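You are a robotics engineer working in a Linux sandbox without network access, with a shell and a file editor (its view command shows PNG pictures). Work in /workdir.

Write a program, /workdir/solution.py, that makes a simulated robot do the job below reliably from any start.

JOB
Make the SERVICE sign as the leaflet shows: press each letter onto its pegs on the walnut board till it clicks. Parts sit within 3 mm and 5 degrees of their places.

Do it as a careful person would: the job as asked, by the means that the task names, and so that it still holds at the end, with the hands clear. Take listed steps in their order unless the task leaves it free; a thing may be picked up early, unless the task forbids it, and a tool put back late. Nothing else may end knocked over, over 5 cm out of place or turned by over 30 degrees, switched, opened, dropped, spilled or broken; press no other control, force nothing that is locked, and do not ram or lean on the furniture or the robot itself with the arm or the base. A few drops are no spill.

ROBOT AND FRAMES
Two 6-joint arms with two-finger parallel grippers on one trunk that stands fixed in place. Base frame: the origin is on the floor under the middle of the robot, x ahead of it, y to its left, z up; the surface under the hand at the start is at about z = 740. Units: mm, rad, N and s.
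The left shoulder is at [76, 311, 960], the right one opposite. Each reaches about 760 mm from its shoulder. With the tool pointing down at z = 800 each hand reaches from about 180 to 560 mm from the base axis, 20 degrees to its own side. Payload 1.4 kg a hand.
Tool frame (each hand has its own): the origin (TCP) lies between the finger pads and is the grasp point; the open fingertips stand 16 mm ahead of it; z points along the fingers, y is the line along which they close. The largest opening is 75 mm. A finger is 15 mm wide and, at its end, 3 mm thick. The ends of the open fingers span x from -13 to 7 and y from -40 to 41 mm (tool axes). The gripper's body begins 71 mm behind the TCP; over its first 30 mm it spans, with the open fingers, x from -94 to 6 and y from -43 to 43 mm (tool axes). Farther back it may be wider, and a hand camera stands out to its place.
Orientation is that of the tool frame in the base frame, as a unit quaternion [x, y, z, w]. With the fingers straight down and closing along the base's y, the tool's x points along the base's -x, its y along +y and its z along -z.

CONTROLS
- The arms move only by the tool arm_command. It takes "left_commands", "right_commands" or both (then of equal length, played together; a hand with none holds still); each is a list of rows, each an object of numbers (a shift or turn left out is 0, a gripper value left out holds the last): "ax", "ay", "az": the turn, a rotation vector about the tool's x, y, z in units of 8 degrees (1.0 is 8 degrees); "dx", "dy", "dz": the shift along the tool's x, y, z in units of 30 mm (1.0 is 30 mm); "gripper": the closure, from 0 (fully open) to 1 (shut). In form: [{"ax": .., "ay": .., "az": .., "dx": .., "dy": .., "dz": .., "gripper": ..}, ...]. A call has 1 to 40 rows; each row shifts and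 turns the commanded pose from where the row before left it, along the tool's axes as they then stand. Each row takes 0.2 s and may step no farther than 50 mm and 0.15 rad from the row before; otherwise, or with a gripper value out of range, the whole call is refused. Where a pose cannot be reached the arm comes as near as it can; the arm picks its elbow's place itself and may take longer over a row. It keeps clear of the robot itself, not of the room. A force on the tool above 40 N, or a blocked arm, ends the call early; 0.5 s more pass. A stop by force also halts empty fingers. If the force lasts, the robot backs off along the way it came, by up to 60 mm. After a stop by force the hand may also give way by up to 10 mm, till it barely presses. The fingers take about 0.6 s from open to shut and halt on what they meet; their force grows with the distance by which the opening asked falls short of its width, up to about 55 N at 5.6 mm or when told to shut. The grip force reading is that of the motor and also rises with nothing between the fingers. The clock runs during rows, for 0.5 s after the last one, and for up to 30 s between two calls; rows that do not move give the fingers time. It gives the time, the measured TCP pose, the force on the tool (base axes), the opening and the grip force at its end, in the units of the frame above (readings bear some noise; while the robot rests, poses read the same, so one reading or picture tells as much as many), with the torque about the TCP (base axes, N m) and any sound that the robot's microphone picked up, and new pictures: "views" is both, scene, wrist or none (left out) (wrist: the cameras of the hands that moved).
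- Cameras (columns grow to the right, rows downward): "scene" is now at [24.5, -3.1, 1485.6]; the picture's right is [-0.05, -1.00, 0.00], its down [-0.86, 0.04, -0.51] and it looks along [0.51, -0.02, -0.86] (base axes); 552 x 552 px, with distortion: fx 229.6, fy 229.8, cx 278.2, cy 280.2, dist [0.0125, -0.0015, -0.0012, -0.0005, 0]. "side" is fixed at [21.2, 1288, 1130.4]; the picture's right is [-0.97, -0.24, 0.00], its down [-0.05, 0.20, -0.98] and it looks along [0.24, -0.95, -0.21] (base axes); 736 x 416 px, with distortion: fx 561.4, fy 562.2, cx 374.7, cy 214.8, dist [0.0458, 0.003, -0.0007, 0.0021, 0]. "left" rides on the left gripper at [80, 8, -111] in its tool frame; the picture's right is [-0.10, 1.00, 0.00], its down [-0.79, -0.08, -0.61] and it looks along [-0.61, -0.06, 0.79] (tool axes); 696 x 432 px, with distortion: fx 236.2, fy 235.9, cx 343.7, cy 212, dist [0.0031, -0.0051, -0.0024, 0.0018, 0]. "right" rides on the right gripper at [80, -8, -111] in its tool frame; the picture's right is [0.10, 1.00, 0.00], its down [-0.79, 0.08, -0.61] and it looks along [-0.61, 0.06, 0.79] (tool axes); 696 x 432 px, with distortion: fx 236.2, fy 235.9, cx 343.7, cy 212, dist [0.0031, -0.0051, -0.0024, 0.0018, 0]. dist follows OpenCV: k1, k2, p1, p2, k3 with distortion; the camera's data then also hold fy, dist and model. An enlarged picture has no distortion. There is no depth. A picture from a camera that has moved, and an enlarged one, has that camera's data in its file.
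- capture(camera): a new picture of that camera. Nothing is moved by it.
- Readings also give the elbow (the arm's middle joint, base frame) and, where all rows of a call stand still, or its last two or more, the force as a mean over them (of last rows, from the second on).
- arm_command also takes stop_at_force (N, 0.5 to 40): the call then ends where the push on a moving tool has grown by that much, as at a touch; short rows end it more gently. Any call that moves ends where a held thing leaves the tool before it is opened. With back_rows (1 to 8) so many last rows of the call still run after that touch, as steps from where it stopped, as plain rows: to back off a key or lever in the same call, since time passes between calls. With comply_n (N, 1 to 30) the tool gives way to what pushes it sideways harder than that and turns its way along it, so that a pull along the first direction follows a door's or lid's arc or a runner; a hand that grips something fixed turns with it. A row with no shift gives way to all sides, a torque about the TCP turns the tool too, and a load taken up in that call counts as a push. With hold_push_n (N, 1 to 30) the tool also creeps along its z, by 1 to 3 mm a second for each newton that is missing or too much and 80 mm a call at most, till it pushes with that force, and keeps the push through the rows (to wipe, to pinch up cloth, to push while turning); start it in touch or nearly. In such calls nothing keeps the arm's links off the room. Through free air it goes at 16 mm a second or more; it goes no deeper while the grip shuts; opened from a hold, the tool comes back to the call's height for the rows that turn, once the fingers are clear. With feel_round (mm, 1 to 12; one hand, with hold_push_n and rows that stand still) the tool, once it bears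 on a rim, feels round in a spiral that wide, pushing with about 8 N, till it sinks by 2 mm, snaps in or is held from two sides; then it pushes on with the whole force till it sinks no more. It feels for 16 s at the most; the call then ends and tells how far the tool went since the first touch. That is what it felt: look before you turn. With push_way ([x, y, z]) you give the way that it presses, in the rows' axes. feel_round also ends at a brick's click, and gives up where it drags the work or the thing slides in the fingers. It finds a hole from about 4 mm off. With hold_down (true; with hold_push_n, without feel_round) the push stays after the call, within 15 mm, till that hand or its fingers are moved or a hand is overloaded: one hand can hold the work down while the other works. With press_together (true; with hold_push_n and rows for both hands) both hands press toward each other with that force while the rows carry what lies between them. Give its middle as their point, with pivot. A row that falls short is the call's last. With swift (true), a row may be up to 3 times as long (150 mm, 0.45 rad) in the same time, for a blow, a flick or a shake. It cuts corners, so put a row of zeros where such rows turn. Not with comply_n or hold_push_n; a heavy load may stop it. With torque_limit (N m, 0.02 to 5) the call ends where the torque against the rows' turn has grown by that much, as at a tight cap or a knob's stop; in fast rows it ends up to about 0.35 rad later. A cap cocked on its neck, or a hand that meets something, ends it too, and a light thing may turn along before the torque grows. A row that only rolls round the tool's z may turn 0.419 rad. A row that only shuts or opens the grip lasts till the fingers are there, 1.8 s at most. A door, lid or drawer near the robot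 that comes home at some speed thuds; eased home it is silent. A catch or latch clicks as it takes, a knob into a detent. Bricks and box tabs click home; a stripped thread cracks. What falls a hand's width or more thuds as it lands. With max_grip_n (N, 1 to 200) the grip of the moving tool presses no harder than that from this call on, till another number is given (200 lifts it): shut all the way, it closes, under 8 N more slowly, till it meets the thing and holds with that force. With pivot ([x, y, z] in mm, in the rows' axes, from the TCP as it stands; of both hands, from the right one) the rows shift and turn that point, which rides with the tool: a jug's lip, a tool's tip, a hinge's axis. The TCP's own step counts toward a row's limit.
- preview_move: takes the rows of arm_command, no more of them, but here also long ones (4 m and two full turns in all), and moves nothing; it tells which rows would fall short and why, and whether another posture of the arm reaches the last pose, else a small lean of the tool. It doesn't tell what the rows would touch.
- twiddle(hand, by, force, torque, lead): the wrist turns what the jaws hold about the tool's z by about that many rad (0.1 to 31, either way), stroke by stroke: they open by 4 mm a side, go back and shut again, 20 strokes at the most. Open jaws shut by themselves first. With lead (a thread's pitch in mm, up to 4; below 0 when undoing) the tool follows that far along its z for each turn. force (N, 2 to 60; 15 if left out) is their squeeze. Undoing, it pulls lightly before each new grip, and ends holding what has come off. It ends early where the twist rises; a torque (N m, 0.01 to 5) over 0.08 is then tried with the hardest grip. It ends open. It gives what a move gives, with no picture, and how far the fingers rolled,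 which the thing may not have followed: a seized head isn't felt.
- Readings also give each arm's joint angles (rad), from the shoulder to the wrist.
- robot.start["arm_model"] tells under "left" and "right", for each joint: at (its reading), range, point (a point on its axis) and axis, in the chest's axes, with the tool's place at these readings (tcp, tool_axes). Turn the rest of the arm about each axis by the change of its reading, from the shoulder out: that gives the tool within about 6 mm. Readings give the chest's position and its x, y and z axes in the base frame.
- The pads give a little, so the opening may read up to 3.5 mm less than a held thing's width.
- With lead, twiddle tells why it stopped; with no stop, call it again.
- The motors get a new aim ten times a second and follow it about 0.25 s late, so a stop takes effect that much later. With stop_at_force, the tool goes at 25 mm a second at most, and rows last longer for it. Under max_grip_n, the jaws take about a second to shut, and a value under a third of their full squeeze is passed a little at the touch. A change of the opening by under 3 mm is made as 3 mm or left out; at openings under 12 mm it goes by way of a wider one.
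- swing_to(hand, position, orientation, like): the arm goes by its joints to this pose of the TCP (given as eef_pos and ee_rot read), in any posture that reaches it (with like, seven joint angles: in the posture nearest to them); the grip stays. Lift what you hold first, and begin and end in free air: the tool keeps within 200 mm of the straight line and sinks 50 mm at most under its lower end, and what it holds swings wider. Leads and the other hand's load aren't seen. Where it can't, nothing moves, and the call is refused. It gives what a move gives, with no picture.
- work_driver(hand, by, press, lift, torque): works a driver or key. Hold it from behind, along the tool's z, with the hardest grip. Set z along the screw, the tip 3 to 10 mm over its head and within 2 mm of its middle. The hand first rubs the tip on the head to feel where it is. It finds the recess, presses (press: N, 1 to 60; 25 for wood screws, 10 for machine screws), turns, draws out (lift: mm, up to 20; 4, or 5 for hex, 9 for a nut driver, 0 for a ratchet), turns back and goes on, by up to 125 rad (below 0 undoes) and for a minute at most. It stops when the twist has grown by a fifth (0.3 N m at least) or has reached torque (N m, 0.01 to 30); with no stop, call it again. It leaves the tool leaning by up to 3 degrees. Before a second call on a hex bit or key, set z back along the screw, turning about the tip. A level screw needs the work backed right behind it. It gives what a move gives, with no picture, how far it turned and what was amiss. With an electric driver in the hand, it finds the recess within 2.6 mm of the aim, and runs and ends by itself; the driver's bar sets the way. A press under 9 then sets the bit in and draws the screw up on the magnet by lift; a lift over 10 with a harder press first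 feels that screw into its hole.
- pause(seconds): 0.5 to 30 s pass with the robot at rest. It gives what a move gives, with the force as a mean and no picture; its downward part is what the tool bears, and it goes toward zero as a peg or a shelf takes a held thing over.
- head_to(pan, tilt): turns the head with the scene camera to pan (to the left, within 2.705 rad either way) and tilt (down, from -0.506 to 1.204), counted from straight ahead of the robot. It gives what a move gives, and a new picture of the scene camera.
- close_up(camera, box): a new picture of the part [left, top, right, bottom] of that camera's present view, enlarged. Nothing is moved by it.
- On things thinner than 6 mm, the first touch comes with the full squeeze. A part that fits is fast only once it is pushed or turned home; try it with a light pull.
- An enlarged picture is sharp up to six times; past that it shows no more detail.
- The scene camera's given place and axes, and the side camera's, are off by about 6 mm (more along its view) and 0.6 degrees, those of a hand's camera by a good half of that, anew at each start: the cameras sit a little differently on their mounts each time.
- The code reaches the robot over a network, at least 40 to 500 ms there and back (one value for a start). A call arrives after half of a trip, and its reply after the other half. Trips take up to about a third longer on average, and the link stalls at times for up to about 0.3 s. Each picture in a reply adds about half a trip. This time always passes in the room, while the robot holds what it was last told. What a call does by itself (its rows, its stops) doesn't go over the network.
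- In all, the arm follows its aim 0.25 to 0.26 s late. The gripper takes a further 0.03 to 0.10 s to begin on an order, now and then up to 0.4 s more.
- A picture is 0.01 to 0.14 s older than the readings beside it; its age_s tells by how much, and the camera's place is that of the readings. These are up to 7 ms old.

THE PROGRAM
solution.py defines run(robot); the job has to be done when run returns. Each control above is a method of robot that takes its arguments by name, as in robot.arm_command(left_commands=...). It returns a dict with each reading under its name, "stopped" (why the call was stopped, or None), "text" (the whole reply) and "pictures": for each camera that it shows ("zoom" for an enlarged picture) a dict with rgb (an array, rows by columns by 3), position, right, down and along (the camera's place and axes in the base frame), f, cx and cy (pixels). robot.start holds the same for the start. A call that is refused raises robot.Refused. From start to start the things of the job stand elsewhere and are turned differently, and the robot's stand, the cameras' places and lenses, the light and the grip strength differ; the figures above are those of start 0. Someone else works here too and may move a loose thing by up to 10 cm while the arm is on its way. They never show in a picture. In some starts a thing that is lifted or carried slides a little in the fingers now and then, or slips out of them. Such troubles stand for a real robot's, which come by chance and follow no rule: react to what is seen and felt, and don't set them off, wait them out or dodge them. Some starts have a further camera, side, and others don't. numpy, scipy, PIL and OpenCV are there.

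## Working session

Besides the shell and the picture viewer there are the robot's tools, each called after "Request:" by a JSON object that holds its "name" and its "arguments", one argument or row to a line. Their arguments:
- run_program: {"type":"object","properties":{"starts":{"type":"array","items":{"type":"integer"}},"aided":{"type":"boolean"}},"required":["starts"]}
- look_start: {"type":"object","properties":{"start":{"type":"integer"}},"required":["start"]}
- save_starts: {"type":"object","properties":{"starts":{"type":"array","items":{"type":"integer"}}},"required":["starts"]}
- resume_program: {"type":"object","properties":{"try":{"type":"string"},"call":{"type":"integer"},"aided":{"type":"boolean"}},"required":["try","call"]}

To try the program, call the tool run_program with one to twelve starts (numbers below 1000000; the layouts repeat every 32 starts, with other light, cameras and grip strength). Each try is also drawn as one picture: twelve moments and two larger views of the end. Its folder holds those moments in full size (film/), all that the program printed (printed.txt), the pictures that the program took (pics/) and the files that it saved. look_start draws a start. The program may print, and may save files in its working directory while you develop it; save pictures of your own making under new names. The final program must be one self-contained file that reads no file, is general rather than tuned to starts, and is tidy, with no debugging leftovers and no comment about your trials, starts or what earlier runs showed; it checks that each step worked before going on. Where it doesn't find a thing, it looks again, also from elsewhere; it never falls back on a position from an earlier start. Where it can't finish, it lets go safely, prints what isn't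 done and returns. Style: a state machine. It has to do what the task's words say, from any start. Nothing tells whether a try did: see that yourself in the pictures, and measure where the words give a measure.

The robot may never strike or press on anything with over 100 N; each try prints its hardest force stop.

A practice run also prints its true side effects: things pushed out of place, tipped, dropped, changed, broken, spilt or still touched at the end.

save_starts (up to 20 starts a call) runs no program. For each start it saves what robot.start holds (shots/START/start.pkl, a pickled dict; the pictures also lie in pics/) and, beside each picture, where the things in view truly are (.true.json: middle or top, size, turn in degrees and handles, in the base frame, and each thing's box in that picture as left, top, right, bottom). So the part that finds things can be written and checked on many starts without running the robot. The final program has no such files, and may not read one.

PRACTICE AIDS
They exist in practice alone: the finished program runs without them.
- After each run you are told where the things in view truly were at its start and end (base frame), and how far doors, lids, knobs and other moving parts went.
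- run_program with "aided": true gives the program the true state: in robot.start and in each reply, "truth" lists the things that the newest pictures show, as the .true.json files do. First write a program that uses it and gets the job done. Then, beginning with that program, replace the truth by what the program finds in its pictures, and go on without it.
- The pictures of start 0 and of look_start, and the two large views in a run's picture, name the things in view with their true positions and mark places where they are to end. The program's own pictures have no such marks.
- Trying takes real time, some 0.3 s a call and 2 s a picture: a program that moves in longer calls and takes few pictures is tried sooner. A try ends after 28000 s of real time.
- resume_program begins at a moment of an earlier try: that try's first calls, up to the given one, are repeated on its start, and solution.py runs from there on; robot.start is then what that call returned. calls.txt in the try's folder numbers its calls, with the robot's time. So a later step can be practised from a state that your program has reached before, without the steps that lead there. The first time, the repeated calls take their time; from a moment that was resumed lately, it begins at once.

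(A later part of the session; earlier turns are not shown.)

```bash
cd /workdir; cat src/p4_view.py src/p5_find.py
```

```text
# ---------------------------------------------------------------- measuring in pictures

class View:
    """One picture with its camera."""

    def __init__(self, picture):
        self.rgb = np.asarray(picture['rgb'], np.float32)
        self.size = np.array(self.rgb.shape[1::-1])
        self.focal = np.array([picture['f'], picture.get('fy', picture['f'])])
        self.centre = np.array([picture['cx'], picture['cy']])
        self.lens = picture.get('dist', np.zeros(5))
        axes = np.array([picture['right'], picture['down'], picture['along']]).T
        self.pose = pose(Rotation.from_matrix(axes).as_matrix(), picture['position'])
        red, green, blue = cv2.GaussianBlur(self.rgb, (0, 0), 0.6).transpose(2, 0, 1)
        grey = self.rgb @ np.float32([0.5, 0.35, 0.15])
        self.channels = np.dstack([0.2 * np.sqrt(grey + 4), 2 * np.log((red + 6) / (green + 6)),
                                   (green - 1.2 * blue) / 60, -np.log(grey + 20)])
        self.hidden = np.zeros(grey.shape, np.float32)

    def pixels(self, points):
        """Pixels of points that are given in the camera's frame."""
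        x, y = np.moveaxis(points[..., :2] / np.maximum(points[..., 2:], 1), -1, 0)
        k1, k2, p1, p2, k3 = self.lens
        r = np.minimum(x * x + y * y, 4)
        gain = 1 + r * (k1 + r * (k2 + r * k3))
        bent = [x * gain + 2 * p1 * x * y + p2 * (r + 2 * x * x), y * gain + p1 * (r + 2 * y * y) + 2 * p2 * x * y]
        return np.stack(bent, -1) * self.focal + self.centre

    def margin(self, pixels):
        return np.minimum(pixels, self.size - 1 - pixels).min(-1)

    def sample(self, image, pixels):
        flat = np.float32(pixels).reshape(len(pixels), -1, 2)
        values = cv2.remap(image, flat, None, cv2.INTER_LINEAR, borderMode=cv2.BORDER_REPLICATE)
        return values.reshape(pixels.shape[:-1] + image.shape[2:])

    def hide(self, corners):
        """Ignore from now on what lies behind this convex body, given in the camera's frame."""
        hull = cv2.convexHull(np.int32(self.pixels(corners)))
        cv2.fillConvexPoly(self.hidden, hull, 1)
        cv2.polylines(self.hidden, [hull], True, 1, 7)

    def shows(self, pixels):
        return (self.margin(pixels) > 4) & (self.sample(self.hidden, pixels) < 0.5)

    def box(self, points, border):
        """The part of the picture that holds these points, for a close-up; None if they are out of view."""
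        pixels = self.pixels(points)
        low, high = np.maximum(pixels.min(0) - border, 0), np.minimum(pixels.max(0) + border, self.size)
        return [int(v) for v in (*low, *high)] if (high - low).min() > 20 else None

    def project(self, frame, edges):
        """Pixels of the edge points of a thing at this frame, and their outward directions in the picture."""
        pixels = self.pixels(apply(frame, edges.points))
        along = unit(self.pixels(apply(frame, edges.points + 0.2 * edges.tangents)) - pixels)
        across = along[:, ::-1] * (1, -1)
        outward = self.pixels(apply(frame, edges.points + 0.2 * edges.normals)) - pixels
        return pixels, across * np.sign((outward * across).sum(1, keepdims=True))

    def profiles(self, edges, pixels, across, steps):
        """Each edge's own channel at these steps across it."""
        values = self.sample(self.channels, pixels[..., None, :] + across[..., None, :] * steps[:, None])
        return values[np.arange(len(values)), ..., edges.channels]

    def seek(self, frame, edges, reach):
        """For each edge point: how many pixels outward the edge lies, and how strong it is (0 if not seen)."""
        pixels, across = self.project(frame, edges)
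        along = across[:, ::-1] * (1, -1)
        steps = np.arange(-np.ceil(reach) - 3, np.ceil(reach) + 3.1, 0.5)
        profile = np.mean([self.profiles(edges, pixels + k * along, across, steps) for k in (-1.2, 0, 1.2)], 0)
        fall = -2 * gaussian_filter1d(profile, 1.6, axis=1, order=1)
        rows = np.arange(len(fall))
        peak = 6 + np.argmax((fall * (1 - 0.3 * (steps / (reach + 1)) ** 2))[:, 6:-6], 1)
        before, top, after = (fall[rows, peak + k] for k in (-1, 0, 1))
        found = steps[peak] + 0.25 * np.clip((before - after) / np.minimum(before - 2 * top + after, -1e-9), -2, 2)
        sound = (np.abs(found) < reach + 0.5) & (top > 0.015)
        return pixels, across, found, top * sound


@dataclass
class Fit:
    frame: np.ndarray
    information: np.ndarray
    share: float


def slide(view, frame, edges, steps, blur):
    """Of these small steps of the thing, the one that puts most of its edges on edges in the picture."""
    edges = edges[view.shows(view.pixels(apply(frame, edges.points)))]
    if len(edges.points) < 12:
        return frame
    edges = edges[::1 + len(edges.points) // 200]
    pivot = shift(*edges.points.mean(0))
    frames = frame @ pivot @ pose(Rotation.from_rotvec(steps[:, 3:]).as_matrix(), steps[:, :3]) @ inverse(pivot)
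    across = view.project(frame, edges)[1]
    pixels = view.pixels(apply(frames, edges.points)).swapaxes(0, 1)
    width = blur * view.focal[0] / np.maximum(apply(frame, edges.points)[:, 2], 50)
    sides = view.profiles(edges, pixels, (across * np.maximum(width, 1)[:, None])[:, None], np.array([-1.0, 1.0]))
    scores = (np.clip(sides[..., 0] - sides[..., 1], -0.25, 0.5) * view.shows(pixels)).mean(0)
    return frames[scores.argmax()]


def grid_steps(x=None, y=None, z=None, roll=None, pitch=None, yaw=None):
    """All combinations of steps; each range is given as (largest, spacing)."""
    axes = [np.arange(-r[0], r[0] + r[1] / 2, r[1]) if r else [0.0] for r in (x, y, z, roll, pitch, yaw)]
    return np.stack(np.meshgrid(*axes), -1).reshape(-1, 6)


def fit(view, frame, model, spread, reach=3.0, expected=None):
    """Refine the frame of a thing in the camera's frame by its edges.

    model gives the edges that show from an eye point; spread is how far the frame may plausibly be
    from the expected one, along and about its own axes; reach is how far off its edges may be, in mm.
    """
    expected = frame if expected is None else expected
    prior = np.diag(np.asarray(spread, float) ** -2)
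    probes = np.diag([0.01] * 3 + [1e-4] * 3)
    information, share = np.zeros((6, 6)), 0.0
    for narrowing in (1, 0.6, 0.3, 0, 0):
        edges = model(inverse(frame)[:3, 3])
        edges = edges[view.shows(view.pixels(apply(frame, edges.points)))]
        if len(edges.points) < 12:
            return Fit(frame, np.zeros((6, 6)), 0.0)
        span = max(1.5, narrowing * reach * view.focal[0] / np.median(apply(frame, edges.points)[:, 2]))
        pixels, across, found, strength = view.seek(frame, edges, span)
        slopes = np.stack([((view.pixels(apply(nudge(frame, p), edges.points)) - pixels) * across).sum(1) / p.sum()
                           for p in probes], 1)
        trust = np.minimum(strength / 0.08, 1) ** 2 / 0.35 ** 2
        pull, step = offset(frame, expected), np.zeros(6)
        for tolerance in np.linspace(1, 0.2, 6) * span:
            weights = trust / (1 + ((found - slopes @ step) / tolerance) ** 2) ** 2
            information = slopes.T @ (slopes * weights[:, None])
            step = np.linalg.solve(information + prior, slopes.T @ (weights * found) + prior @ pull)
        frame = nudge(frame, step)
        share = np.mean((strength > 0) & (np.abs(found - slopes @ step) < 0.7))
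    return Fit(frame, information, share)


# ---------------------------------------------------------------- finding things

def seat(index):
    """Frame of a letter that is home, in the board's frame."""
    kind, middle, _ = PLACES[index]
    return shift(middle, 0, SHAPES[kind].thickness)


def peg_edges(pegs, eye):
    """Points on the outlines of the pegs' bright caps as seen from the eye."""
    feet = np.c_[pegs, np.zeros(len(pegs))]
    ray = unit(feet + (0, 0, PEG_HEIGHT) - eye)[:, None]
    side = unit(np.cross(ray, (0, 0, 1)))
    angles = radians(np.arange(15, 360, 30))[:, None]
    normals = np.cos(angles) * side + np.sin(angles) * np.cross(side, ray)
    rings = unit(normals * (1, 1, 0))[:, :, None] * PEG_RINGS[:, :1] + PEG_RINGS[:, 1:] * (0, 0, 1)
    outermost = (rings * normals[:, :, None]).sum(-1).argmax(-1)
    points = np.take_along_axis(rings, outermost[..., None, None], 2)[:, :, 0] + feet[:, None]
    return Edges.of(*(part.reshape(-1, 3) for part in (points, np.cross(normals, ray), normals)), BRASS)


def board_model(filled):
    """The edges of the board, its bare pegs and the letters at the places that are filled."""
    x, y = BOARD_HALF[:2]
    points, tangents, normals = edge_samples(np.array([(-x, -y), (x, -y), (x, y), (-x, y)]), 4.0)
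    rim = Edges.of(points, tangents, normals, WALNUT)[np.abs(points[:, 1]) > 28]
    pegs = np.array([peg for i, place in enumerate(PLACES) if i not in filled for peg in place[2]])

    def model(eye):
        facing = (unit(eye - rim.points) * rim.normals).sum(1)
        wall = rim[facing > 0.15]
        parts = [rim[facing < -0.02], Edges.of(wall.points, wall.tangents, wall.normals, BRIGHT)]
        edges = Edges.join(parts + [peg_edges(pegs, eye)] if len(pegs) else parts)
        for i in filled:
            back, shape = inverse(seat(i)), SHAPES[PLACES[i][0]]
            edges = edges[~shape.hides(apply(back, edges.points), apply(back, eye[None])[0])]
        return Edges.join([edges] + [SHAPES[PLACES[i][0]].rim.moved(seat(i)) for i in filled])
    return model


class Chart:
    """Pictures laid flat on a level plane: rows run along the base's y, columns along its x."""
    CELL = 2.0

    def __init__(self, views, low, high, height):
        self.low, self.height, self.views = np.array(low, float), height, views
        self.points = lattice(*(np.arange(a, b, self.CELL) for a, b in zip(low, high))) + (0, 0, height)
        self.channels = np.zeros(self.points.shape[:2] + (4,), np.float32)
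        self.source = np.zeros(self.points.shape[:2], int)
        best = np.zeros(self.points.shape[:2])
        for index, view in enumerate(views):
            local = apply(inverse(view.pose), self.points)
            pixels = view.pixels(local)
            quality = np.minimum(view.margin(pixels), 60) * view.focal[0] * (local[..., 2] > 20) * view.shows(pixels)
            better = quality > best
            self.channels[better] = view.sample(view.channels, pixels)[better]
            self.source[better], best[better] = index, quality[better]
        self.seen = best > 0

    def cell(self, point):
        """Row and column of a point."""
        index = np.rint((np.asarray(point)[..., :2] - self.low) / self.CELL).astype(int)
        return tuple(np.moveaxis(np.clip(index[..., ::-1], 0, np.array(self.seen.shape) - 1), -1, 0))

    def patches(self, mask):
        """The base-frame points of each connected patch of a mask, largest first."""
        count, labels, stats, _ = cv2.connectedComponentsWithStats(np.uint8(mask & self.seen))
        order = 1 + np.argsort(-stats[1:, cv2.CC_STAT_AREA])
        return [self.points[labels == i][:, :2] for i in order[:8]]

    def strokes(self):
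        """How much each cell stands out as part of something bright and narrow, from 0 to 1."""
        light = -self.channels[..., DARK]
        light = np.where(self.seen, light, np.median(light[self.seen]))
        ground = cv2.morphologyEx(cv2.medianBlur(light, 5), cv2.MORPH_OPEN, disc(22 / self.CELL))
        return np.clip((light - cv2.blur(ground, (15, 15)) - 0.25) / 0.7, 0, 1) * self.seen


def disc(radius):
    return cv2.getStructuringElement(cv2.MORPH_ELLIPSE, (2 * int(radius) + 1,) * 2)


def standardised(rows):
    return unit(rows - rows.mean(-1, keepdims=True))


class Stencils:
    """Every shape at every turn, to be laid over a chart."""
    HALF, PLAY = 25, 10

    def __init__(self):
        steps = np.arange(-self.HALF, self.HALF + 1) * Chart.CELL
        grid = lattice(steps, steps)
        self.inside = np.linalg.norm(grid, axis=-1) <= steps[-1]
        self.points = grid[self.inside]
        self.kinds, self.yaws = list(SHAPES), radians(np.arange(0, 360, 6))
        turned = grid @ about(2, self.yaws)[:, None]
        masks = [[cv2.GaussianBlur(np.float32(m), (0, 0), 0.8)[self.inside] for m in SHAPES[kind].covers(turned)]
                 for kind in self.kinds]
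        self.masks = standardised(np.array(masks))

    def match(self, strokes, row, column):
        """Near this cell, the best (score, kind, yaw, row, column) of each kind, best first."""
        size = self.HALF + self.PLAY
        patch = cv2.getRectSubPix(strokes, (2 * size + 1,) * 2, (float(column), float(row)))
        windows = np.lib.stride_tricks.sliding_window_view(patch, self.inside.shape)[..., self.inside]
        scores = self.masks @ standardised(windows.reshape(-1, len(self.points))).T
        found = []
        for kind, table in zip(self.kinds, scores):
            yaw, i, j = np.unravel_index(table.argmax(), (len(self.yaws),) + windows.shape[:2])
            found.append((table.max(), kind, self.yaws[yaw], row + i - self.PLAY, column + j - self.PLAY))
        return sorted(found, reverse=True)

    def likeness(self, view, frame, kind):
        """Correlation of the picture with the shape's face at this frame in the camera's frame."""
        pixels = view.pixels(apply(frame, self.points))
        shown = view.shows(pixels)
        light = view.sample(view.channels, pixels)[shown, BRIGHT]
        face = SHAPES[kind].covers(self.points)[shown]
        if face.sum() < 40:
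            return 0.0
        top = np.median(light[face])
        return standardised(np.clip(light, 0.75 * top, top)) @ standardised(face * 1.0)


STENCILS = Stencils()


@dataclass(eq=False)
class Letter:
    kind: str
    frame: np.ndarray
    holes: int = 0  # for a lying I: its holes are towards +x (1) or -x (-1) of its frame, or not known (0)

    @property
    def shape(self):
        return SHAPES[self.kind]

    @property
    def middle(self):
        return self.frame[:3, 3]

    @property
    def box(self):
        return self.frame @ shift(z=-self.shape.half[2]), self.shape.half


def find_letters(chart, spread):
    """The letters that a chart shows, in the base frame; spread is how far off their height and tilt may be."""
    strokes = np.float32(chart.strokes())
    density = cv2.GaussianBlur(strokes, (0, 0), 16 / chart.CELL)
    peaks = (density == cv2.dilate(density, disc(8))) & (density > 0.08)
    found = []
    for row, column in np.argwhere(peaks):
        guesses = STENCILS.match(strokes, row, column)
        for score, kind, yaw, i, j in guesses[:3]:
            if score < max(0.62, guesses[0][0] - 0.12):
                break
            cell = chart.cell(chart.low + chart.CELL * np.array([j, i]))
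            view, point = chart.views[chart.source[cell]], chart.points[cell]
            ray = point - view.pose[:3, 3]
            point = point + ray / ray[2] * (SHAPES[kind].thickness - 19)
            guess = inverse(view.pose) @ pose(about(2, yaw), point)
            result = fit(view, guess, SHAPES[kind].edges, spread, 4.0)
            likeness = STENCILS.likeness(view, result.frame, kind)
            if result.share > 0.6 and likeness > 0.7:
                found.append((likeness + 0.3 * result.share, Letter(kind, view.pose @ result.frame)))
    letters = []
    for score, letter in sorted(found, key=lambda pair: -pair[0]):
        if all(np.linalg.norm((letter.middle - other.middle)[:2]) > 32 for other in letters):
            letter.score = score
            letters.append(letter)
    return letters


def find_board(chart):
    """Rough frame of the board: the reddish oblong of its size. None if there is none."""
    redness = cv2.medianBlur(chart.channels[..., WALNUT].copy(), 5)
    mask = np.uint8(redness > np.median(redness[chart.seen]) + 0.45)
    mask = cv2.morphologyEx(cv2.morphologyEx(mask, cv2.MORPH_CLOSE, disc(6)), cv2.MORPH_OPEN, disc(14))
    for patch in chart.patches(mask > 0):
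        middle, sizes, angle = cv2.minAreaRect(np.float32(patch))
        if abs(max(sizes) - 2 * BOARD_HALF[0]) < 80 and abs(min(sizes) - 2 * BOARD_HALF[1]) < 40:
            yaw = radians(angle + 90 * (sizes[1] > sizes[0])) % np.pi - np.pi
            return pose(about(2, yaw), (*middle, BOARD_Z))
    return None


def find_leaflet(chart):
    """The box round the leaflet, which leans back from its foot on the table. None if there is none."""
    light = -chart.channels[..., DARK]
    mask = np.uint8(light > np.median(light[chart.seen]) + 0.4)
    mask = cv2.morphologyEx(cv2.morphologyEx(mask, cv2.MORPH_CLOSE, disc(1)), cv2.MORPH_OPEN, disc(2))
    for patch in chart.patches(mask > 0):
        columns = np.unique(patch[:, 1])
        foot = np.array([(patch[patch[:, 1] == y, 0].min(), y) for y in columns])
        best = np.zeros(len(foot), bool)
        for slope in np.linspace(-0.6, 0.6, 121):
            depth = foot[:, 0] - slope * foot[:, 1]
            on_line = np.abs(depth - np.sort(depth)[len(depth) // 3]) < 4
            best = on_line if on_line.sum() > best.sum() else best
        if best.sum() > 100 and abs(np.ptp(foot[best, 1]) - 2 * LEAFLET_HALF[1]) < 110:
            slope, depth = np.polyfit(foot[best, 1], foot[best, 0], 1)
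            y = (foot[best, 1].min() + foot[best, 1].max()) / 2
            frame = pose(about(2, -np.arctan(slope)) @ about(1, LEAFLET_LEAN), (depth + slope * y, y, TABLE_Z))
            if np.ptp(patch[:, 0]) > 60 and frame[0, 3] > 450:
                return frame @ shift(LEAFLET_HALF[0] - 6, 0, LEAFLET_HALF[2]), LEAFLET_HALF + (0, 15, 10)
    return None


def find_table(chart):
    """Mask of the chart's cells that have the colour of the bare table top."""
    colour = cv2.blur(chart.channels, (3, 3))
    middle = np.abs(chart.points[..., 1]) < 400
    usual = np.median(colour[middle & chart.seen], 0)
    alike = (np.abs(colour - usual)[..., [WALNUT, DARK]] < (0.2, 0.5)).all(-1) & chart.seen
    return cv2.morphologyEx(np.uint8(alike), cv2.MORPH_CLOSE, disc(2)) > 0


def track_letter(view, frame, shape, steps, spread):
    """Fit of a letter that should be near this frame in the camera's frame."""
    guess = slide(view, frame, shape.rim, steps, 2.0)
    return fit(view, guess, shape.edges, spread, 3.0, frame)


def track_board(view, frame, filled, slack):
    """Fit of the board that should be within slack (mm) of this frame in the camera's frame."""
    model, spread = board_model(filled), np.r_[[slack] * 3, [slack / 300] * 3]
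    edges = model(inverse(frame)[:3, 3])
    steps = grid_steps((slack, slack / 6), (slack, slack / 8), (slack / 2, slack / 2), yaw=(slack / 160, slack / 1000))
    guess = slide(view, frame, edges, steps, 1.5 + slack / 8)
    if slack > 10:
        guess = fit(view, guess, lambda eye: edges[edges.channels != BRASS], spread, slack / 3).frame
        guess = slide(view, guess, edges, grid_steps((slack, 1.0), (4, 2)), 1.5)
    return fit(view, guess, model, spread, 3.0)
```

```bash
cd /workdir; cat src/p6_arm.py src/p7_plan.py
```

```text
# ---------------------------------------------------------------- the arms

OPEN = 75.0
FINGER_EDGE = np.array([(-21.8, 0, -3), (-5.3, 0, 16.1), (6, 0, 16), (6, 2.7, 16), (6, 7.5, -11), (6, 11.2, -20)])
FINGER_PROFILE = np.array([(6, 3, 16), (-5.3, 3, 16), (6, 5, 4), (-16, 5, 4), (6, 8, -10), (-27, 8, -10),
                           (6, 13, -25), (-34, 13, -25)])  # x, thickness, z


def finger_corners(opening):
    """Corner points of each of the two fingers, in the tool's frame."""
    one = np.vstack([FINGER_PROFILE * (1, 0, 1), FINGER_PROFILE]) + (0, opening / 2, 0)
    return one, one * (1, -1, 1)


def finger_edges():
    """The outline of the open fingers as their hand camera sees it."""
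    corners = FINGER_EDGE + (0, OPEN / 2, 0)
    normals = [(0, -1, 0), (0, -1, 0), (0, 0, 1), (0, 1, 0), (0, 1, 0)]
    parts = []
    for a, b, normal, count in zip(corners, corners[1:], normals, (10, 5, 3, 10, 8)):
        points = a + np.outer((np.arange(count) + 1) / (count + 1), b - a)
        for mirror in ((1, 1, 1), (1, -1, 1)):
            tangents, outward = (np.tile(v * np.array(mirror), (count, 1)) for v in (unit(b - a), normal))
            parts.append(Edges.of(points * mirror, tangents, outward, DARK))
    return Edges.join(parts)


def eased(count):
    """Shares of a way in so many steps, starting and ending slowly."""
    t = np.arange(1, count + 1) / count
    return t - 0.7 * np.sin(2 * np.pi * t) / (2 * np.pi)


class Arm:
    """One arm with its camera, and a running estimate of how its readings differ from the truth.

    The estimate holds six joint zeros, a step of the arm's base and a step of the tool that is
    valid near the latest look only. All poses that go in and out are true ones, except for
    `reading` and `aim`.
    """
    LOCAL = np.r_[[1.5] * 3, radians([0.4] * 3)]
    SPREAD = np.r_[radians([1.2, 1.5, 1.5, 2, 2, 3]), 8, 8, 5, radians([0.4] * 3), LOCAL]

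    def __init__(self, robot, side):
        self.robot, self.side, self.reply = robot, side, robot.start
        self.kin = Kinematics(robot.start, side)
        self.aim = self.reading
        self.lens = View(robot.start['pictures'][side] if side in robot.start['pictures']
                         else robot.capture(camera=side)['pictures'][side])
        self.mount = inverse(self.reading) @ self.lens.pose
        self.errors, self.covariance = np.zeros(18), np.diag(self.SPREAD ** 2)
        self.looked_at = self.kin.joints(self.reading)[0]
        self.home = pose(about(2, 1.3 * SIDES[side]) @ DOWN, self.kin.base + (60, 220 * SIDES[side], 40))

    # -- readings

    @property
    def reading(self):
        rotation = Rotation.from_quat(self.reply[self.side + '_ee_rot']).as_matrix()
        return pose(rotation, self.reply[self.side + '_eef_pos'])

    @property
    def opening(self):
        return self.reply[self.side + '_opening']

    @property
    def tool(self):
        return self.tool_at(self.kin.joints(self.reading)[0], self.errors)

    def stand(self, errors):
        return nudge(shift(*self.kin.base), errors[6:12]) @ shift(*-self.kin.base)

    def tool_at(self, q, errors):
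        return nudge(self.stand(errors) @ self.kin.forward(q + errors[:6]), errors[12:])

    def joints_for(self, tools):
        """Joint readings at true poses, and the least room left to a limit there, roughly in mm."""
        local = inverse(nudge(np.eye(4), self.errors[12:]))
        q, stretch = self.kin.joints(inverse(self.stand(self.errors)) @ tools @ local)
        q = q - self.errors[:6]
        room = np.minimum(q - self.kin.limits[:, 0], self.kin.limits[:, 1] - q).min(-1)
        return q, np.minimum(np.minimum(stretch, 120 * (q[..., 2] - self.kin.crook - 0.15)), 150 * room)

    def reading_for(self, tools):
        return self.kin.forward(self.joints_for(tools)[0])

    # -- looking

    def picture(self, points=None, border=14):
        """A picture of the hand camera, enlarged to these base-frame points, with the fingers masked."""
        camera = self.tool @ self.mount
        box = None if points is None else self.lens.box(apply(inverse(camera), points), border)
        if box is None:
            view = View(self.robot.capture(camera=self.side)['pictures'][self.side])
        else:
            view = View(self.robot.close_up(camera=self.side, box=box)['pictures']['zoom'])
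        view.pose = camera
        for finger in finger_corners(self.opening):
            view.hide(apply(inverse(self.mount), finger))
        return view

    def find_fingers(self):
        """Measure where the camera sits on the hand, from the outline of the open fingers."""
        edges, nominal = finger_edges(), inverse(self.mount)
        box = self.lens.box(apply(nominal, edges.points), 26)
        view = View(self.robot.close_up(camera=self.side, box=box)['pictures']['zoom'])
        guess = slide(view, nominal, edges, grid_steps((9, 1), (8, 1), (9, 3)), 1.0)
        result = fit(view, guess, lambda eye: edges, np.r_[2.5, 2.5, 3.5, radians([0.25] * 3)], 2.0, nominal)
        if result.share > 0.7:
            self.mount = inverse(result.frame)
        return result.share > 0.7

    def learn(self, result, believed, spread):
        """Take in a fit of a thing that is believed to be at a frame within a spread; returns its best frame."""
        q = self.kin.joints(self.reading)[0]
        keep = np.r_[np.ones(12), np.full(6, 0.98 * np.exp(-np.linalg.norm(q - self.looked_at) / 1.5))]
        self.looked_at, start = q, self.errors * keep
        covariance = self.covariance * np.outer(keep, keep) + np.diag((1 - keep ** 2) * self.SPREAD ** 2)
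        doubt = np.diag(np.asarray(spread, float) ** 2)
        noise = doubt + np.linalg.inv(result.information + np.diag([1e-3] * 3 + [10.0] * 3))

        def miss(errors):
            return offset(believed, self.tool_at(q, errors) @ self.mount @ result.frame)

        errors = start
        for _ in range(3):
            now = miss(errors)
            slopes = np.stack([(miss(errors + probe) - now) / 1e-5 for probe in 1e-5 * np.eye(18)], 1)
            gain = covariance @ slopes.T @ np.linalg.inv(slopes @ covariance @ slopes.T + noise)
            errors = start - gain @ (now + slopes @ (start - errors))
        self.errors, self.covariance = errors, (np.eye(18) - gain @ slopes) @ covariance
        return nudge(believed, doubt @ np.linalg.solve(noise, miss(errors)))

    # -- moving

    def follow(self, aims, opening=None, **options):
        """Send the arm through these aims, one row each. False if it was stopped or fell short."""
        rows = []
        for aim in aims:
            step = offset(self.aim, aim)
            values = np.r_[step[:3] / 30, np.degrees(step[3:]) / 8]
            rows.append(dict(zip(('dx', 'dy', 'dz', 'ax', 'ay', 'az'), values.tolist())))
            self.aim = aim
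        if opening is not None:
            rows[0]['gripper'] = float(np.clip(1 - opening / OPEN, 0, 1))
        for first in range(0, len(rows), 40):
            self.reply = self.robot.arm_command(**{self.side + '_commands': rows[first:first + 40]}, **options)
            if self.reply['stopped'] or 'out of reach' in self.reply['text']:
                break
        else:
            apart, twisted = distance(self.aim, self.reading)
            if apart < 25 and twisted < 0.1:
                return True
        self.aim = self.reading
        return False

    def line_to(self, aim, stride=25.0):
        step = offset(self.aim, aim)
        count = np.ceil(1.7 * max(np.linalg.norm(step[:3]) / stride, np.linalg.norm(step[3:]) / 0.13, 0.01))
        return [nudge(self.aim, share * step) for share in eased(int(count))]

    def corrected(self, target, gain=1.0):
        """The aim, changed by as much as the tool is off this target."""
        step = gain * offset(self.reading, self.reading_for(target))
        return nudge(self.aim, step)

    def move(self, target, stride=25.0, **options):
        return self.follow(self.line_to(self.corrected(target), stride), **options)

    def settle(self, target, tolerance, tries=6):
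        """Work the tool onto a target against the joints' friction."""
        for _ in range(tries):
            apart, twisted = distance(self.tool, target)
            if apart < tolerance and twisted < tolerance / 60:
                return True
            if not self.move(target):
                break
        return False

    def grip(self, opening):
        return self.follow([self.aim] * 2, opening)


# ---------------------------------------------------------------- planning

HOVER = 55.0       # height over a grip from which the hand looks, and at which letters travel
FLOOR = 3.0        # the fingertips stay this far above the underside of a letter
PITCHES = (-24, -12, 0, 10, 20, 28, 35, 42, 48)
TURN_OVER = (-28, 44)


@dataclass(frozen=True)
class Grip:
    """Where the fingers meet a letter, in its frame, and the direction in which they close."""
    x: float
    y: float
    degrees: float
    width: float
    cost: float = 0.0
    presses: bool = False
    gap: float = 9.0

    @property
    def opening(self):
        return min(self.width + 2 * self.gap, OPEN)

    @property
    def tight(self):
        return self.width > OPEN - 8

    def tool(self, thickness, flipped, pitch):
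        """The tool's pose in the letter's frame, with the fingers leaning away from the camera by pitch."""
        lean = about(1, -radians(pitch)) @ DOWN
        x, z = np.meshgrid(np.linspace(0, 1, 12), np.linspace(-14, 16, 31))
        pad = np.stack([6 - x * (11.3 + 0.86 * (16 - z)), 0 * x, z], -1).reshape(-1, 3) @ lean.T
        height = FLOOR - thickness - pad[:, 2].min()
        touching = pad[pad[:, 2] + height < 0, 0]
        heading = pose(about(2, radians(self.degrees - 90 + 180 * flipped)), (self.x, self.y, 0))
        return heading @ pose(lean, (-touching.mean(), 0, height))


GRIPS = {
    'S': [Grip(-0.3, 15, 32, 46, 0, True), Grip(0.3, -15, 32, 46, 0, True), Grip(0, 0, 90, 72, 1.5)],
    'E': [Grip(-2, 0, 0, 40, 0, True), Grip(0, 0, 90, 72, 1.5)],
    'R': [Grip(-0.8, 13, 0, 47.4, 0, True), Grip(-16, 0, 90, 72, 1.5)],
    'V': [Grip(16.8, 24, -14.7, 14, 0, True, 4.5), Grip(-16.8, 24, 14.7, 14, 0, True, 4.5), Grip(10, 0, 90, 72, 2)],
    'I': [Grip(0, 0, 0, 14, 0, True), Grip(0, 0, 90, 72, 1.5)],
    'C': [Grip(-17.5, 0, 0, 14, 0, True), Grip(0, 0, 90, 71.6, 1.5)],
    'lying I': [Grip(0, 0, 0, 19), Grip(0, 0, 90, 72, 1.5)],
}


@dataclass
class Hold:
    """A way to hold a letter: the tool's pose in the letter's frame."""
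    arm: Arm
    grip: Grip
    flipped: bool
    pitch: float
    tool: np.ndarray


@dataclass
class Leg:
    """One pick of a letter; it ends on the table at `stage` or, without one, on the board or turned over."""
    hold: Hold
    stage: np.ndarray = None


def hand_points(side, opening):
    """Points on the hand in the tool's frame, each with the room that it needs."""
    fingers = np.vstack(finger_corners(opening))
    body = [(x, y, z) for x, z in ((-60, -42), (-94, -60), (6, -60), (-94, -100), (6, -100), (-94, -140))
            for y in (-45, -15, 15, 45)]
    camera = [(x, 8 * SIDES[side] + y, z) for x, z in ((64, -103), (86, -103), (99, -117), (80, -131))
              for y in (-22, 0, 22)]
    return np.vstack([fingers, body, camera]), np.r_[[2.0] * len(fingers), [6.0] * (len(body) + len(camera))]


class Room:
    """Boxes that the arms keep clear of."""

    def __init__(self, boxes):
        self.backs = inverse(np.array([frame for frame, _ in boxes]))
        self.halves = np.array([half for _, half in boxes])

    def gaps(self, points):
        local = np.einsum('bij,...j->...bi', self.backs[:, :3, :3], points) + self.backs[:, :3, 3]
        beyond = np.abs(local) - self.halves
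        return (np.linalg.norm(np.maximum(beyond, 0), axis=-1) + np.minimum(beyond.max(-1), 0)).min(-1)

    def clearance(self, arm, tools, opening, load=np.zeros((0, 3))):
        """For each tool pose, the least spare room round the arm, the hand and points of its load."""
        points, needs = hand_points(arm.side, opening)
        spare = self.gaps(apply(tools, np.vstack([points, load]))) - np.r_[needs, [3.0] * len(load)]
        elbow, joint, link = arm.kin.chain(arm.joints_for(tools)[0] + arm.errors[:6])
        wrist = apply(link, np.array([(0, 0, 0), (-50, 0, -10), (-100, 0, 0)]))
        limbs = np.concatenate([wrist, np.stack([joint, (joint + elbow) / 2], -2)], -2)
        return np.minimum(spare.min(-1), self.gaps(apply(arm.stand(arm.errors), limbs)).min(-1) - 48)


def raised(frame, height):
    return shift(z=height) @ frame


def reach_cost(arm, tools, hover):
    room = np.minimum(arm.joints_for(tools)[1], arm.joints_for(raised(tools, hover))[1])
    return np.where(room > 4, 0.6 * np.exp(-np.abs(room) / 10), np.inf)


class Planner:
    """Finds the cheapest chain of picks that brings a letter to its place, or turns it over."""
    STEP_COST = 1.0

    def __init__(self, arms, room, letter, goal):
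        """goal is the letter's frame when it is home, or None if it is to be turned over."""
        self.room, self.letter, self.goal = room, letter, goal
        self.holds = [Hold(arm, grip, flipped, pitch, grip.tool(letter.shape.thickness, flipped, pitch))
                      for arm in arms for grip in GRIPS[letter.kind] for flipped in (False, True) for pitch in PITCHES]
        self.effort = np.array([self.STEP_COST + hold.grip.cost + (hold.pitch / 60) ** 2 for hold in self.holds])

    def sweep(self, hold, last):
        """The tool's poses in the letter's frame that a pick with this hold takes in."""
        if last and self.goal is None:
            return np.array([hold.grip.tool(self.letter.shape.thickness, hold.flipped, pitch) for pitch in TURN_OVER])
        return hold.tool[None]

    def is_clear(self, hold, frame, last=False, hover=HOVER, opening=None):
        tools = frame @ self.sweep(hold, last)
        way = np.concatenate([raised(tools, height) for height in np.linspace(0, hover, 4)])
        return self.room.clearance(hold.arm, way, opening or hold.grip.opening).min() > 0

    def ending(self, hold):
        """What it costs to do the last pick with this hold."""
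        if self.goal is None:
            return 0 if hold.grip.tight and hold.pitch == 20 else np.inf
        if not hold.grip.presses or not self.is_clear(hold, self.goal, True, 30, hold.grip.width + 8):
            return np.inf
        return reach_cost(hold.arm, self.goal @ hold.tool, 30) + (hold.pitch / 26) ** 4

    def costs(self, frames, last, usable):
        table = np.full((len(frames), len(self.holds)), np.inf)
        for k in np.flatnonzero(usable):
            hold = self.holds[k]
            table[:, k] = reach_cost(hold.arm, frames[:, None] @ self.sweep(hold, last), HOVER).max(1)
        return table

    def first_leg(self, stages, stage_costs):
        """The next pick, and the cost of the whole chain; stages are frames at which the letter may be set down."""
        ending = np.array([self.ending(hold) for hold in self.holds])
        frames = np.concatenate([self.letter.frame[None], stages])
        final = self.costs(frames, True, np.isfinite(ending)) + ending + self.effort
        for k in np.argsort(final[0]):
            if final[0, k] > 2 * self.STEP_COST or self.is_clear(self.holds[k], frames[0], True):
                break
            final[0, k] = np.inf
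        if final[0].min() <= 2 * self.STEP_COST:
            return Leg(self.holds[final[0].argmin()]), final[0].min()
        reach = self.costs(frames, False, np.ones(len(self.holds)))
        parking = np.r_[np.inf, stage_costs]
        for _ in range(600):
            chain, cost = self.cheapest(final, reach, parking)
            if not np.isfinite(cost):
                break
            blocked = [(i, k, last) for i, k, last in chain if not self.is_clear(self.holds[k], frames[i], last)]
            if not blocked:
                return Leg(self.holds[chain[0][1]], frames[chain[1][0]] if len(chain) > 1 else None), cost
            for i, k, last in blocked:
                (final if last else reach)[i, k] = np.inf
        return None, np.inf

    def cheapest(self, final, reach, parking):
        """The best chain of up to three picks, as (frame, hold, whether last) at each pick and set-down."""
        levels = [(final, None)]
        for _ in range(2):
            onward = reach + (levels[-1][0].min(1) + parking)[:, None]
            levels.append((reach + onward.min(0) + self.effort, onward.argmin(0)))
        best = int(np.argmin([table[0].min() for table, _ in levels]))
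        chain, at = [], 0
        for table, stage in levels[best::-1]:
            k = table[at].argmin()
            chain.append((at, k, stage is None))
            if stage is not None:
                at = stage[k]
                chain.append((at, k, False))
        return chain, levels[best][0][0].min()


def free_path(arm, room, target, opening, load=np.zeros((0, 3))):
    """Tool poses from here to the target: straight in the joints, or bowed up and out to clear things."""
    start, end = arm.joints_for(arm.tool)[0], arm.joints_for(target)[0]
    probe = arm.kin.forward(start + np.linspace(0, 1, 21)[:, None] * (end - start))
    steps = np.array([distance(a, b) for a, b in zip(probe, probe[1:])]).max(0) * 20
    best, best_spare = None, -np.inf
    for up, out in sorted(((u, o) for u in (0, 15, 35, 70, 120) for o in (0, -40, 40, 90, 150)), key=np.linalg.norm):
        count = int(1.7 * max((steps[0] + np.pi * np.hypot(up, out)) / 46, steps[1] / 0.135)) + 2
        shares = np.r_[0, np.sort(np.r_[eased(count), np.linspace(0.02, 0.98, 25)])]
        bow = pose(position=np.sin(np.pi * shares)[:, None] * (out, 0, up))
        tools = bow @ arm.tool_at(start + shares[:, None] * (end - start), arm.errors)
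        gap, play = room.clearance(arm, tools, opening, load), arm.joints_for(tools)[1]
        wanted = np.minimum(np.interp(shares, (0, 0.2, 0.8, 1), (gap[0] - 1, 8, 8, gap[-1] - 1)), 8)
        spare = min((gap - wanted).min(), 5 * (play.min() - min(play[0] - 0.5, play[-1] - 0.5, 3)))
        if spare > best_spare:
            best, best_spare = tools[np.searchsorted(shares, eased(count))], spare
        if spare >= 0:
            break
    return best, best_spare
```

```bash
cd /workdir; cat src/p8_job.py dev/t_log.py dev/t_x1.py dev/lib.py dev/jlog.py dev/mont.py
```

```text
# ---------------------------------------------------------------- the job

def note(*a):
    pass


class Job:
    """The state machine. Each state does one step, checks it and returns the next state."""
    FLAT = np.r_[1e3, 1e3, 0.3, 0.003, 0.003, 10]

    def __init__(self, robot):
        self.robot = robot
        self.arms = [Arm(robot, side) for side in SIDES]
        self.board = self.scene_mount = self.spots = None
        self.fixtures, self.letters, self.filled = [STAND], [], []
        self.place = self.letter = self.leg = self.held = None
        self.calibrated = False

    # -- what the states share

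    @property
    def arm(self):
        return self.leg.hold.arm

    def home_of(self, index):
        return self.board @ seat(index)

    def room(self, without=None):
        letters = [letter for letter in self.letters if letter is not without]
        letters += [Letter(PLACES[i][0], self.home_of(i)) for i in self.filled]
        return Room(self.fixtures + [letter.box for letter in letters])

    def travel(self, arm, target, opening=None):
        """Move a hand through free air, with the letter if it holds one. False if it did not get there."""
        carrying = self.held is not None and arm is self.arm
        load = apply(self.held, self.letter.shape.corners) if carrying else np.zeros((0, 3))
        room = self.room(self.letter if carrying else None)
        path, spare = free_path(arm, room, target, opening or arm.opening, load)
        note('travel', arm.side, target[:3, 3], len(path), round(spare, 1))
        return arm.follow(arm.reading_for(path), opening) and arm.settle(target, 4, 2)

    def park(self, arms):
        for arm in arms:
            if distance(arm.tool, arm.home)[0] > 40:
                self.travel(arm, arm.home, OPEN)

    def sight_board(self, arm, view, slack):
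        """Measure the board in a hand camera's picture, which tells where that hand truly is."""
        result = track_board(view, inverse(view.pose) @ self.board, self.filled, slack)
        note('board', round(result.share, 2), offset(self.board, view.pose @ result.frame) * DEG)
        if result.share < 0.5:
            return False
        arm.learn(result, self.board, np.r_[[0.05] * 3, [1e-4] * 3])
        view.pose = arm.tool @ arm.mount
        return True

    def sight_letter(self, arm, letter):
        """Measure a letter that lies about where it is believed to. False if it is not there."""
        view = arm.picture(apply(letter.frame, letter.shape.corners), 24)
        steps = grid_steps((12, 1.5), (12, 1.5), yaw=(0.15, 0.03))
        result = track_letter(view, inverse(view.pose) @ letter.frame, letter.shape, steps, (20, 20, 4, 0.02, 0.02, 0.3))
        likeness = STENCILS.likeness(view, result.frame, letter.kind)
        note('letter', letter.kind, round(result.share, 2), round(likeness, 2), offset(letter.frame, view.pose @ result.frame) * DEG)
        if result.share < 0.65 or likeness < 0.6:
            return None
        flat = level(view.pose @ result.frame, TABLE_Z + letter.shape.thickness)
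        letter.frame = level(arm.learn(result, flat, self.FLAT), flat[2, 3])
        view.pose = arm.tool @ arm.mount
        return view

    def sight_held(self, view):
        """Measure how the letter sits in the fingers. False if it is not seen there."""
        arm, shape = self.arm, self.letter.shape
        expected = inverse(arm.mount) @ self.held
        steps = grid_steps((4, 1), (4, 1), (4, 2), yaw=(0.06, 0.03))
        result = track_letter(view, expected, shape, steps, (5, 5, 5, 0.1, 0.1, 0.1))
        note('held', round(result.share, 2), offset(expected, result.frame) * DEG)
        if result.share < 0.6:
            return False
        self.held = arm.mount @ result.frame
        view.hide(apply(result.frame, shape.corners))
        return True

    # -- states

    def survey(self):
        self.park(self.arms)
        whole = View(self.robot.head_to(pan=0.0, tilt=1.05)['pictures']['scene'])
        corners = whole.pixels(apply(inverse(whole.pose), lattice([170, 830], [-660, 660]).reshape(-1, 3) + (0, 0, TABLE_Z)))
        low, high = corners.min(0), corners.max(0)
        size = max(high[1] - low[1], (high[0] - low[0] + 80) / 3)
        views = [whole]
        for left in np.linspace(low[0], high[0] - size, 3):
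            top = (low[1] + high[1] - size) / 2
            box = np.clip([left, top, left + size, top + size], 0, np.tile(whole.size, 2))
            views.append(View(self.robot.close_up(camera='scene', box=box.astype(int).tolist())['pictures']['zoom']))
        area = (150, -720), (1000, 720)
        if self.board is None:
            rough = find_board(Chart(views, *area, BOARD_Z))
            view = views[2]
            result = track_board(view, inverse(view.pose) @ rough, [], 24)
            seen = view.pose @ result.frame
            upright = view.pose.copy()
            upright[:3, :3] = level(seen, 0)[:3, :3] @ result.frame[:3, :3].T
            ray = (upright @ result.frame)[:3, 3] - upright[:3, 3]
            upright[:3, 3] += ray * (BOARD_Z - upright[2, 3] - ray[2]) / ray[2]
            self.scene_mount = inverse(view.pose) @ upright
            self.board = level(upright @ result.frame, BOARD_Z)
            self.fixtures.append((self.board @ shift(z=-BOARD_HALF[2]), BOARD_HALF))
            self.fixtures += [(self.board @ shift(end * (BOARD_HALF[0] + 12)), np.array([24, 22, 9])) for end in (-1, 1)]
        for view in views:
            view.pose = view.pose @ self.scene_mount
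        found = find_letters(Chart(views, *area, TABLE_Z + 19), (8, 8, 1.5, 0.01, 0.01, 0.2))
        self.letters = [Letter(one.kind, level(one.frame, TABLE_Z + one.shape.thickness)) for one in found]
        self.letters = [one for one in self.letters if (np.abs(apply(inverse(self.board), one.middle[None])[0, :2]) > BOARD_HALF[:2]).any()]
        chart = Chart(views, *area, TABLE_Z)
        if self.spots is None:
            leaflet = find_leaflet(chart)
            self.fixtures += [leaflet] if leaflet else []
        bare = np.uint8(find_table(chart))
        for letter in self.letters:
            cv2.circle(bare, tuple(int(v) for v in chart.cell(letter.middle)[::-1]), int(66 / chart.CELL), 1, -1)
        grid = lattice(np.arange(250, 660, 30.0), np.arange(-570, 571, 30.0)).reshape(-1, 3)
        self.spots = grid[cv2.distanceTransform(bare, cv2.DIST_L2, 5)[chart.cell(grid)] * chart.CELL > 60]
        note('survey', self.board[:3, 3], [(one.kind, one.middle[:2].round().tolist()) for one in self.letters])
        return self.choose if self.calibrated else self.calibrate

    def calibrate(self):
        """Let each hand look at its fingers and, from three sides, at the board."""
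        for arm in self.arms:
            side = SIDES[arm.side]
            slack = 30
            for x, y, heading, pitch in ((340, 230, -15, 0), (330, 90, 30, 15), (420, 170, -70, 5)):
                lean = about(2, radians(side * heading)) @ about(1, -radians(pitch)) @ DOWN
                target = pose(lean, (self.board[0, 3] - 435 + x, side * y, BOARD_Z + 110))
                if arm.joints_for(target)[1] < 5 or not self.travel(arm, target, OPEN):
                    continue
                if slack == 30:
                    note('fingers', arm.find_fingers(), arm.mount[:3, 3])
                if self.sight_board(arm, arm.picture(), slack):
                    slack = 12
            note('errors', np.degrees(arm.errors[:6]), arm.errors[6:9], np.degrees(arm.errors[9:12]))
            self.park([arm])
        self.calibrated = True
        return self.choose

    def stages(self, letter):
        """Frames at which the letter could be set down, and a cost for each."""
        spots = self.spots + (0, 0, TABLE_Z + letter.shape.thickness)
        gaps = self.room(letter).gaps(spots - (0, 0, 5))
        spots, gaps = spots[gaps > 56], gaps[gaps > 56]
        far = np.linalg.norm(spots - (letter.middle + self.home_of(self.place)[:3, 3]) / 2, axis=1)
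        costs = 0.5 * np.exp((56 - gaps) / 20) + far / 2500 + 0.4 * np.exp((250 - spots[:, 0]) / 30)
        yaws = radians(np.arange(0, 360, 22.5))
        return pose(about(2, yaws), spots[:, None]).reshape(-1, 4, 4), np.repeat(costs, len(yaws))

    def choose(self):
        open_places = [i for i in range(len(PLACES)) if i not in self.filled]
        if not open_places:
            return self.finish
        self.place = open_places[0]
        plans = []
        for letter in self.letters:
            if letter.kind[-1] == PLACES[self.place][0]:
                goal = None if letter.kind == 'lying I' else self.home_of(self.place)
                plans.append((*Planner(self.arms, self.room(letter), letter, goal).first_leg(*self.stages(letter)), letter))
        self.leg, cost, self.letter = min(plans, key=lambda plan: plan[1])
        hold = self.leg.hold
        note('PLAN', self.letter.kind, self.letter.middle[:2], round(cost, 2), hold.arm.side, hold.grip.degrees, hold.flipped, hold.pitch,
             None if self.leg.stage is None else (self.leg.stage[:2, 3], round(np.degrees(yaw_of(self.leg.stage)))))
        return self.approach

    def approach(self):
        arm, letter, hold = self.arm, self.letter, self.leg.hold
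        self.park([other for other in self.arms if other is not arm])
        self.travel(arm, raised(letter.frame @ hold.tool, HOVER), OPEN)
        if not self.sight_letter(arm, letter):
            return self.finish
        return self.grasp

    def grasp(self):
        arm, letter, hold = self.arm, self.letter, self.leg.hold
        target = letter.frame @ hold.tool
        above = raised(target, letter.shape.thickness - FLOOR + 5)
        arm.move(above, opening=hold.grip.opening)
        arm.settle(above, 1.2)
        arm.move(target, 6)
        arm.settle(target, 1.2, 3)
        note('down', offset(target, arm.tool) * DEG)
        arm.grip(0)
        note('shut', arm.opening, arm.reply[arm.side + '_grasp_force'], offset(target, arm.tool) * DEG)
        self.held = hold.tool_held = inverse(arm.tool) @ letter.frame
        self.held[1, 3] = inverse(hold.tool)[1, 3]
        arm.move(raised(target, HOVER))
        return self.align if self.leg.stage is None else self.set_down

    def set_down(self):
        arm, letter, hold, stage = self.arm, self.letter, self.leg.hold, self.leg.stage
        self.travel(arm, raised(stage @ hold.tool, HOVER))
        self.sight_held(arm.picture(apply(arm.tool @ self.held, letter.shape.corners)))
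        target = stage @ hold.tool
        target = raised(target, TABLE_Z - apply(target @ self.held, letter.shape.corners)[:, 2].min())
        arm.move(raised(target, 5))
        arm.move(target, 4)
        arm.settle(target, 1.2, 2)
        letter.frame = level(arm.tool @ self.held, stage[2, 3])
        arm.grip(hold.grip.opening)
        self.held = None
        arm.move(raised(target, HOVER))
        return self.choose

    def align(self):
        return self.finish

    def finish(self):
        return None


def run(robot):
    state = Job(robot).survey
    while state:
        state = state()

import pickle, time, traceback
DEG=np.r_[1,1,1,57.3,57.3,57.3]
np.set_printoptions(precision=2,suppress=True,linewidth=200)
NC=[0]; T0=[0]
def note(*a): print(f'[{NC[0]} {T0[0]:.0f}s]',*a)
class Spy:
    def __init__(s,r): s.r=r; s.start=r.start; s.Refused=r.Refused; s.log=[]
    def __getattr__(s,n):
        def f(**k):
            out=getattr(s.r,n)(**k); NC[0]+=1; T0[0]=out.get('t',T0[0])
            s.log.append((NC[0],n,k,{a:b for a,b in out.items() if a!='pictures'},{c:{a:b for a,b in p.items() if a!='rgb'} for c,p in out.get('pictures',{}).items()}))
            if n=='arm_command':
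                extra=[l for l in out['text'].split('\n') if not l.startswith(('left_','right_','t:','chest','head'))]
                if out['stopped'] or any(l.strip() for l in extra): note('   >>',out['stopped'],extra)
            return out
        return f
def run(robot):
    spy=Spy(robot); job=JOB(spy); state=job.survey
    try:
        while state: state=state()
    except Exception: print(traceback.format_exc())
    pickle.dump(spy.log,open('log.pkl','wb'))
    print('\n'*40)
JOB=Job
class JOB(Job):
    def look(self):
        arm,letter=self.arm,self.letter; home=self.home_of(self.place)
        pts=np.vstack([apply(home,letter.shape.corners),apply(self.board,np.array([(PLACES[self.place][1]+a,b,0) for a in (-75,75) for b in (-60,60)]))])
        view=arm.picture(pts,6)
        a=self.sight_held(view); b=self.sight_board(arm,view,6)
        note('  letter vs home',offset(home,arm.tool@self.held)*DEG)
    def align(self):
        arm,letter,hold=self.arm,self.letter,self.leg.hold; home=self.home_of(self.place)
        st=lambda tag:note(tag,offset(home,arm.tool@self.held)*DEG,'aim',offset(arm.reading,arm.aim)[:3],'F',arm.reply[arm.side+'_contact_force'],arm.opening)
        self.travel(arm,raised(home@inverse(self.held),30))
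        self.look()
        for h in (12,10):
            T=raised(home@inverse(self.held),h)
            for k in range(5):
                arm.move(T); st('s')
                if distance(arm.tool,T)[0]<.4: break
            self.look()
        for h in (8,6,4,2,0):
            arm.move(raised(home@inverse(self.held),h)); st(f'h{h}')
        self.look()
        for k in range(6):
            arm.follow([raised(arm.aim,-2)]); st('p')
        self.look()
        arm.move(raised(arm.tool,0)); 
        arm.grip(hold.grip.width+8); self.held0=self.held; self.held=None
        arm.follow(arm.line_to(raised(arm.reading,45)))
        self.filled.append(self.place); self.letters.remove(letter)
        view=arm.picture(apply(self.board,np.array([(PLACES[self.place][1]+a,b,c) for a in (-75,75) for b in (-60,60) for c in (0,20)])),6)
        self.filled.pop(); r=track_letter(view,inverse(view.pose)@home,letter.shape,grid_steps((4,1),(4,1),(8,2)),(5,5,5,.1,.1,.1)); view.hide(apply(r.frame,letter.shape.corners)); self.sight_board(arm,view,6); self.filled.append(self.place)
        note('SEATED?',r.share,offset(home,view.pose@r.frame)*DEG)
        return self.choose if self.place<3 else self.finish
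import glob,pickle,time,sys
for f in sorted(glob.glob('/workdir/src/p*.py')): exec(compile(open(f).read(),f,'exec'))
np.set_printoptions(precision=2,suppress=True,linewidth=200)
exec(open('dev/lib.py').read())
def jlog(run):
    L=pickle.load(open(f'runs/{run}/log.pkl','rb')); s=pickle.load(open(f'shots/{int(run.split("start")[1])%32}/start.pkl','rb'))
    rd=lambda r,k:pose(Rotation.from_quat(r[k+'_ee_rot']).as_matrix(),r[k+'_eef_pos'])
    aim={k:rd(s,k) for k in SIDES}; K={k:Kinematics(s,k) for k in SIDES}; out=[]
    for n,name,kw,r,_ in L:
        if name!='arm_command': continue
        k='left' if 'left_commands' in kw else 'right'
        for row in kw[k+'_commands']: aim[k]=nudge(aim[k],np.r_[[row[a]*30 for a in ('dx','dy','dz')],[radians(row[a]*8) for a in ('ax','ay','az')]])
        out.append((n,k,K[k].joints(aim[k])[0],K[k].joints(rd(r,k))[0],r,len(kw[k+'_commands']),K[k]))
        if r['stopped']: aim[k]=rd(r,k)
    return out
if __name__=='__main__':
    np.set_printoptions(precision=1,formatter={'float':lambda x:f'{x:6.1f}'})
    prev=None
    for n,k,qa,q,r,rows,_ in jlog(sys.argv[1]):
        if int(sys.argv[2])<=n<=int(sys.argv[3]) and prev is not None: print(n,rows,'dAim',(qa-prev[0])*1e3,'dq',(q-prev[1])*1e3,'aim-q',(qa-q)*1e3)
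        prev=qa,q
import sys,cv2,numpy as np,glob
def mont(files,out,cols=2,scale=1.0,gain=1.0,label=True):
    ims=[]
    for f in files:
        im=cv2.imread(f)
        if scale!=1: im=cv2.resize(im,None,fx=scale,fy=scale,interpolation=cv2.INTER_AREA if scale<1 else cv2.INTER_CUBIC)
        im=np.clip(im*gain,0,255).astype(np.uint8)
        if label: cv2.putText(im,f.split('/')[-1][:-4],(4,14),0,0.45,(0,255,255),1)
        ims.append(im)
    h=max(i.shape[0] for i in ims);w=max(i.shape[1] for i in ims)
    rows=(len(ims)+cols-1)//cols
    M=np.zeros((rows*h,cols*w,3),np.uint8)
    for k,im in enumerate(ims):
        M[k//cols*h:k//cols*h+im.shape[0],k%cols*w:k%cols*w+im.shape[1]]=im
    cv2.imwrite(out,M)
if __name__=='__main__':
    out,cols,scale=sys.argv[1],int(sys.argv[2]),float(sys.argv[3])
    mont(sys.argv[4:],out,cols,scale)
```

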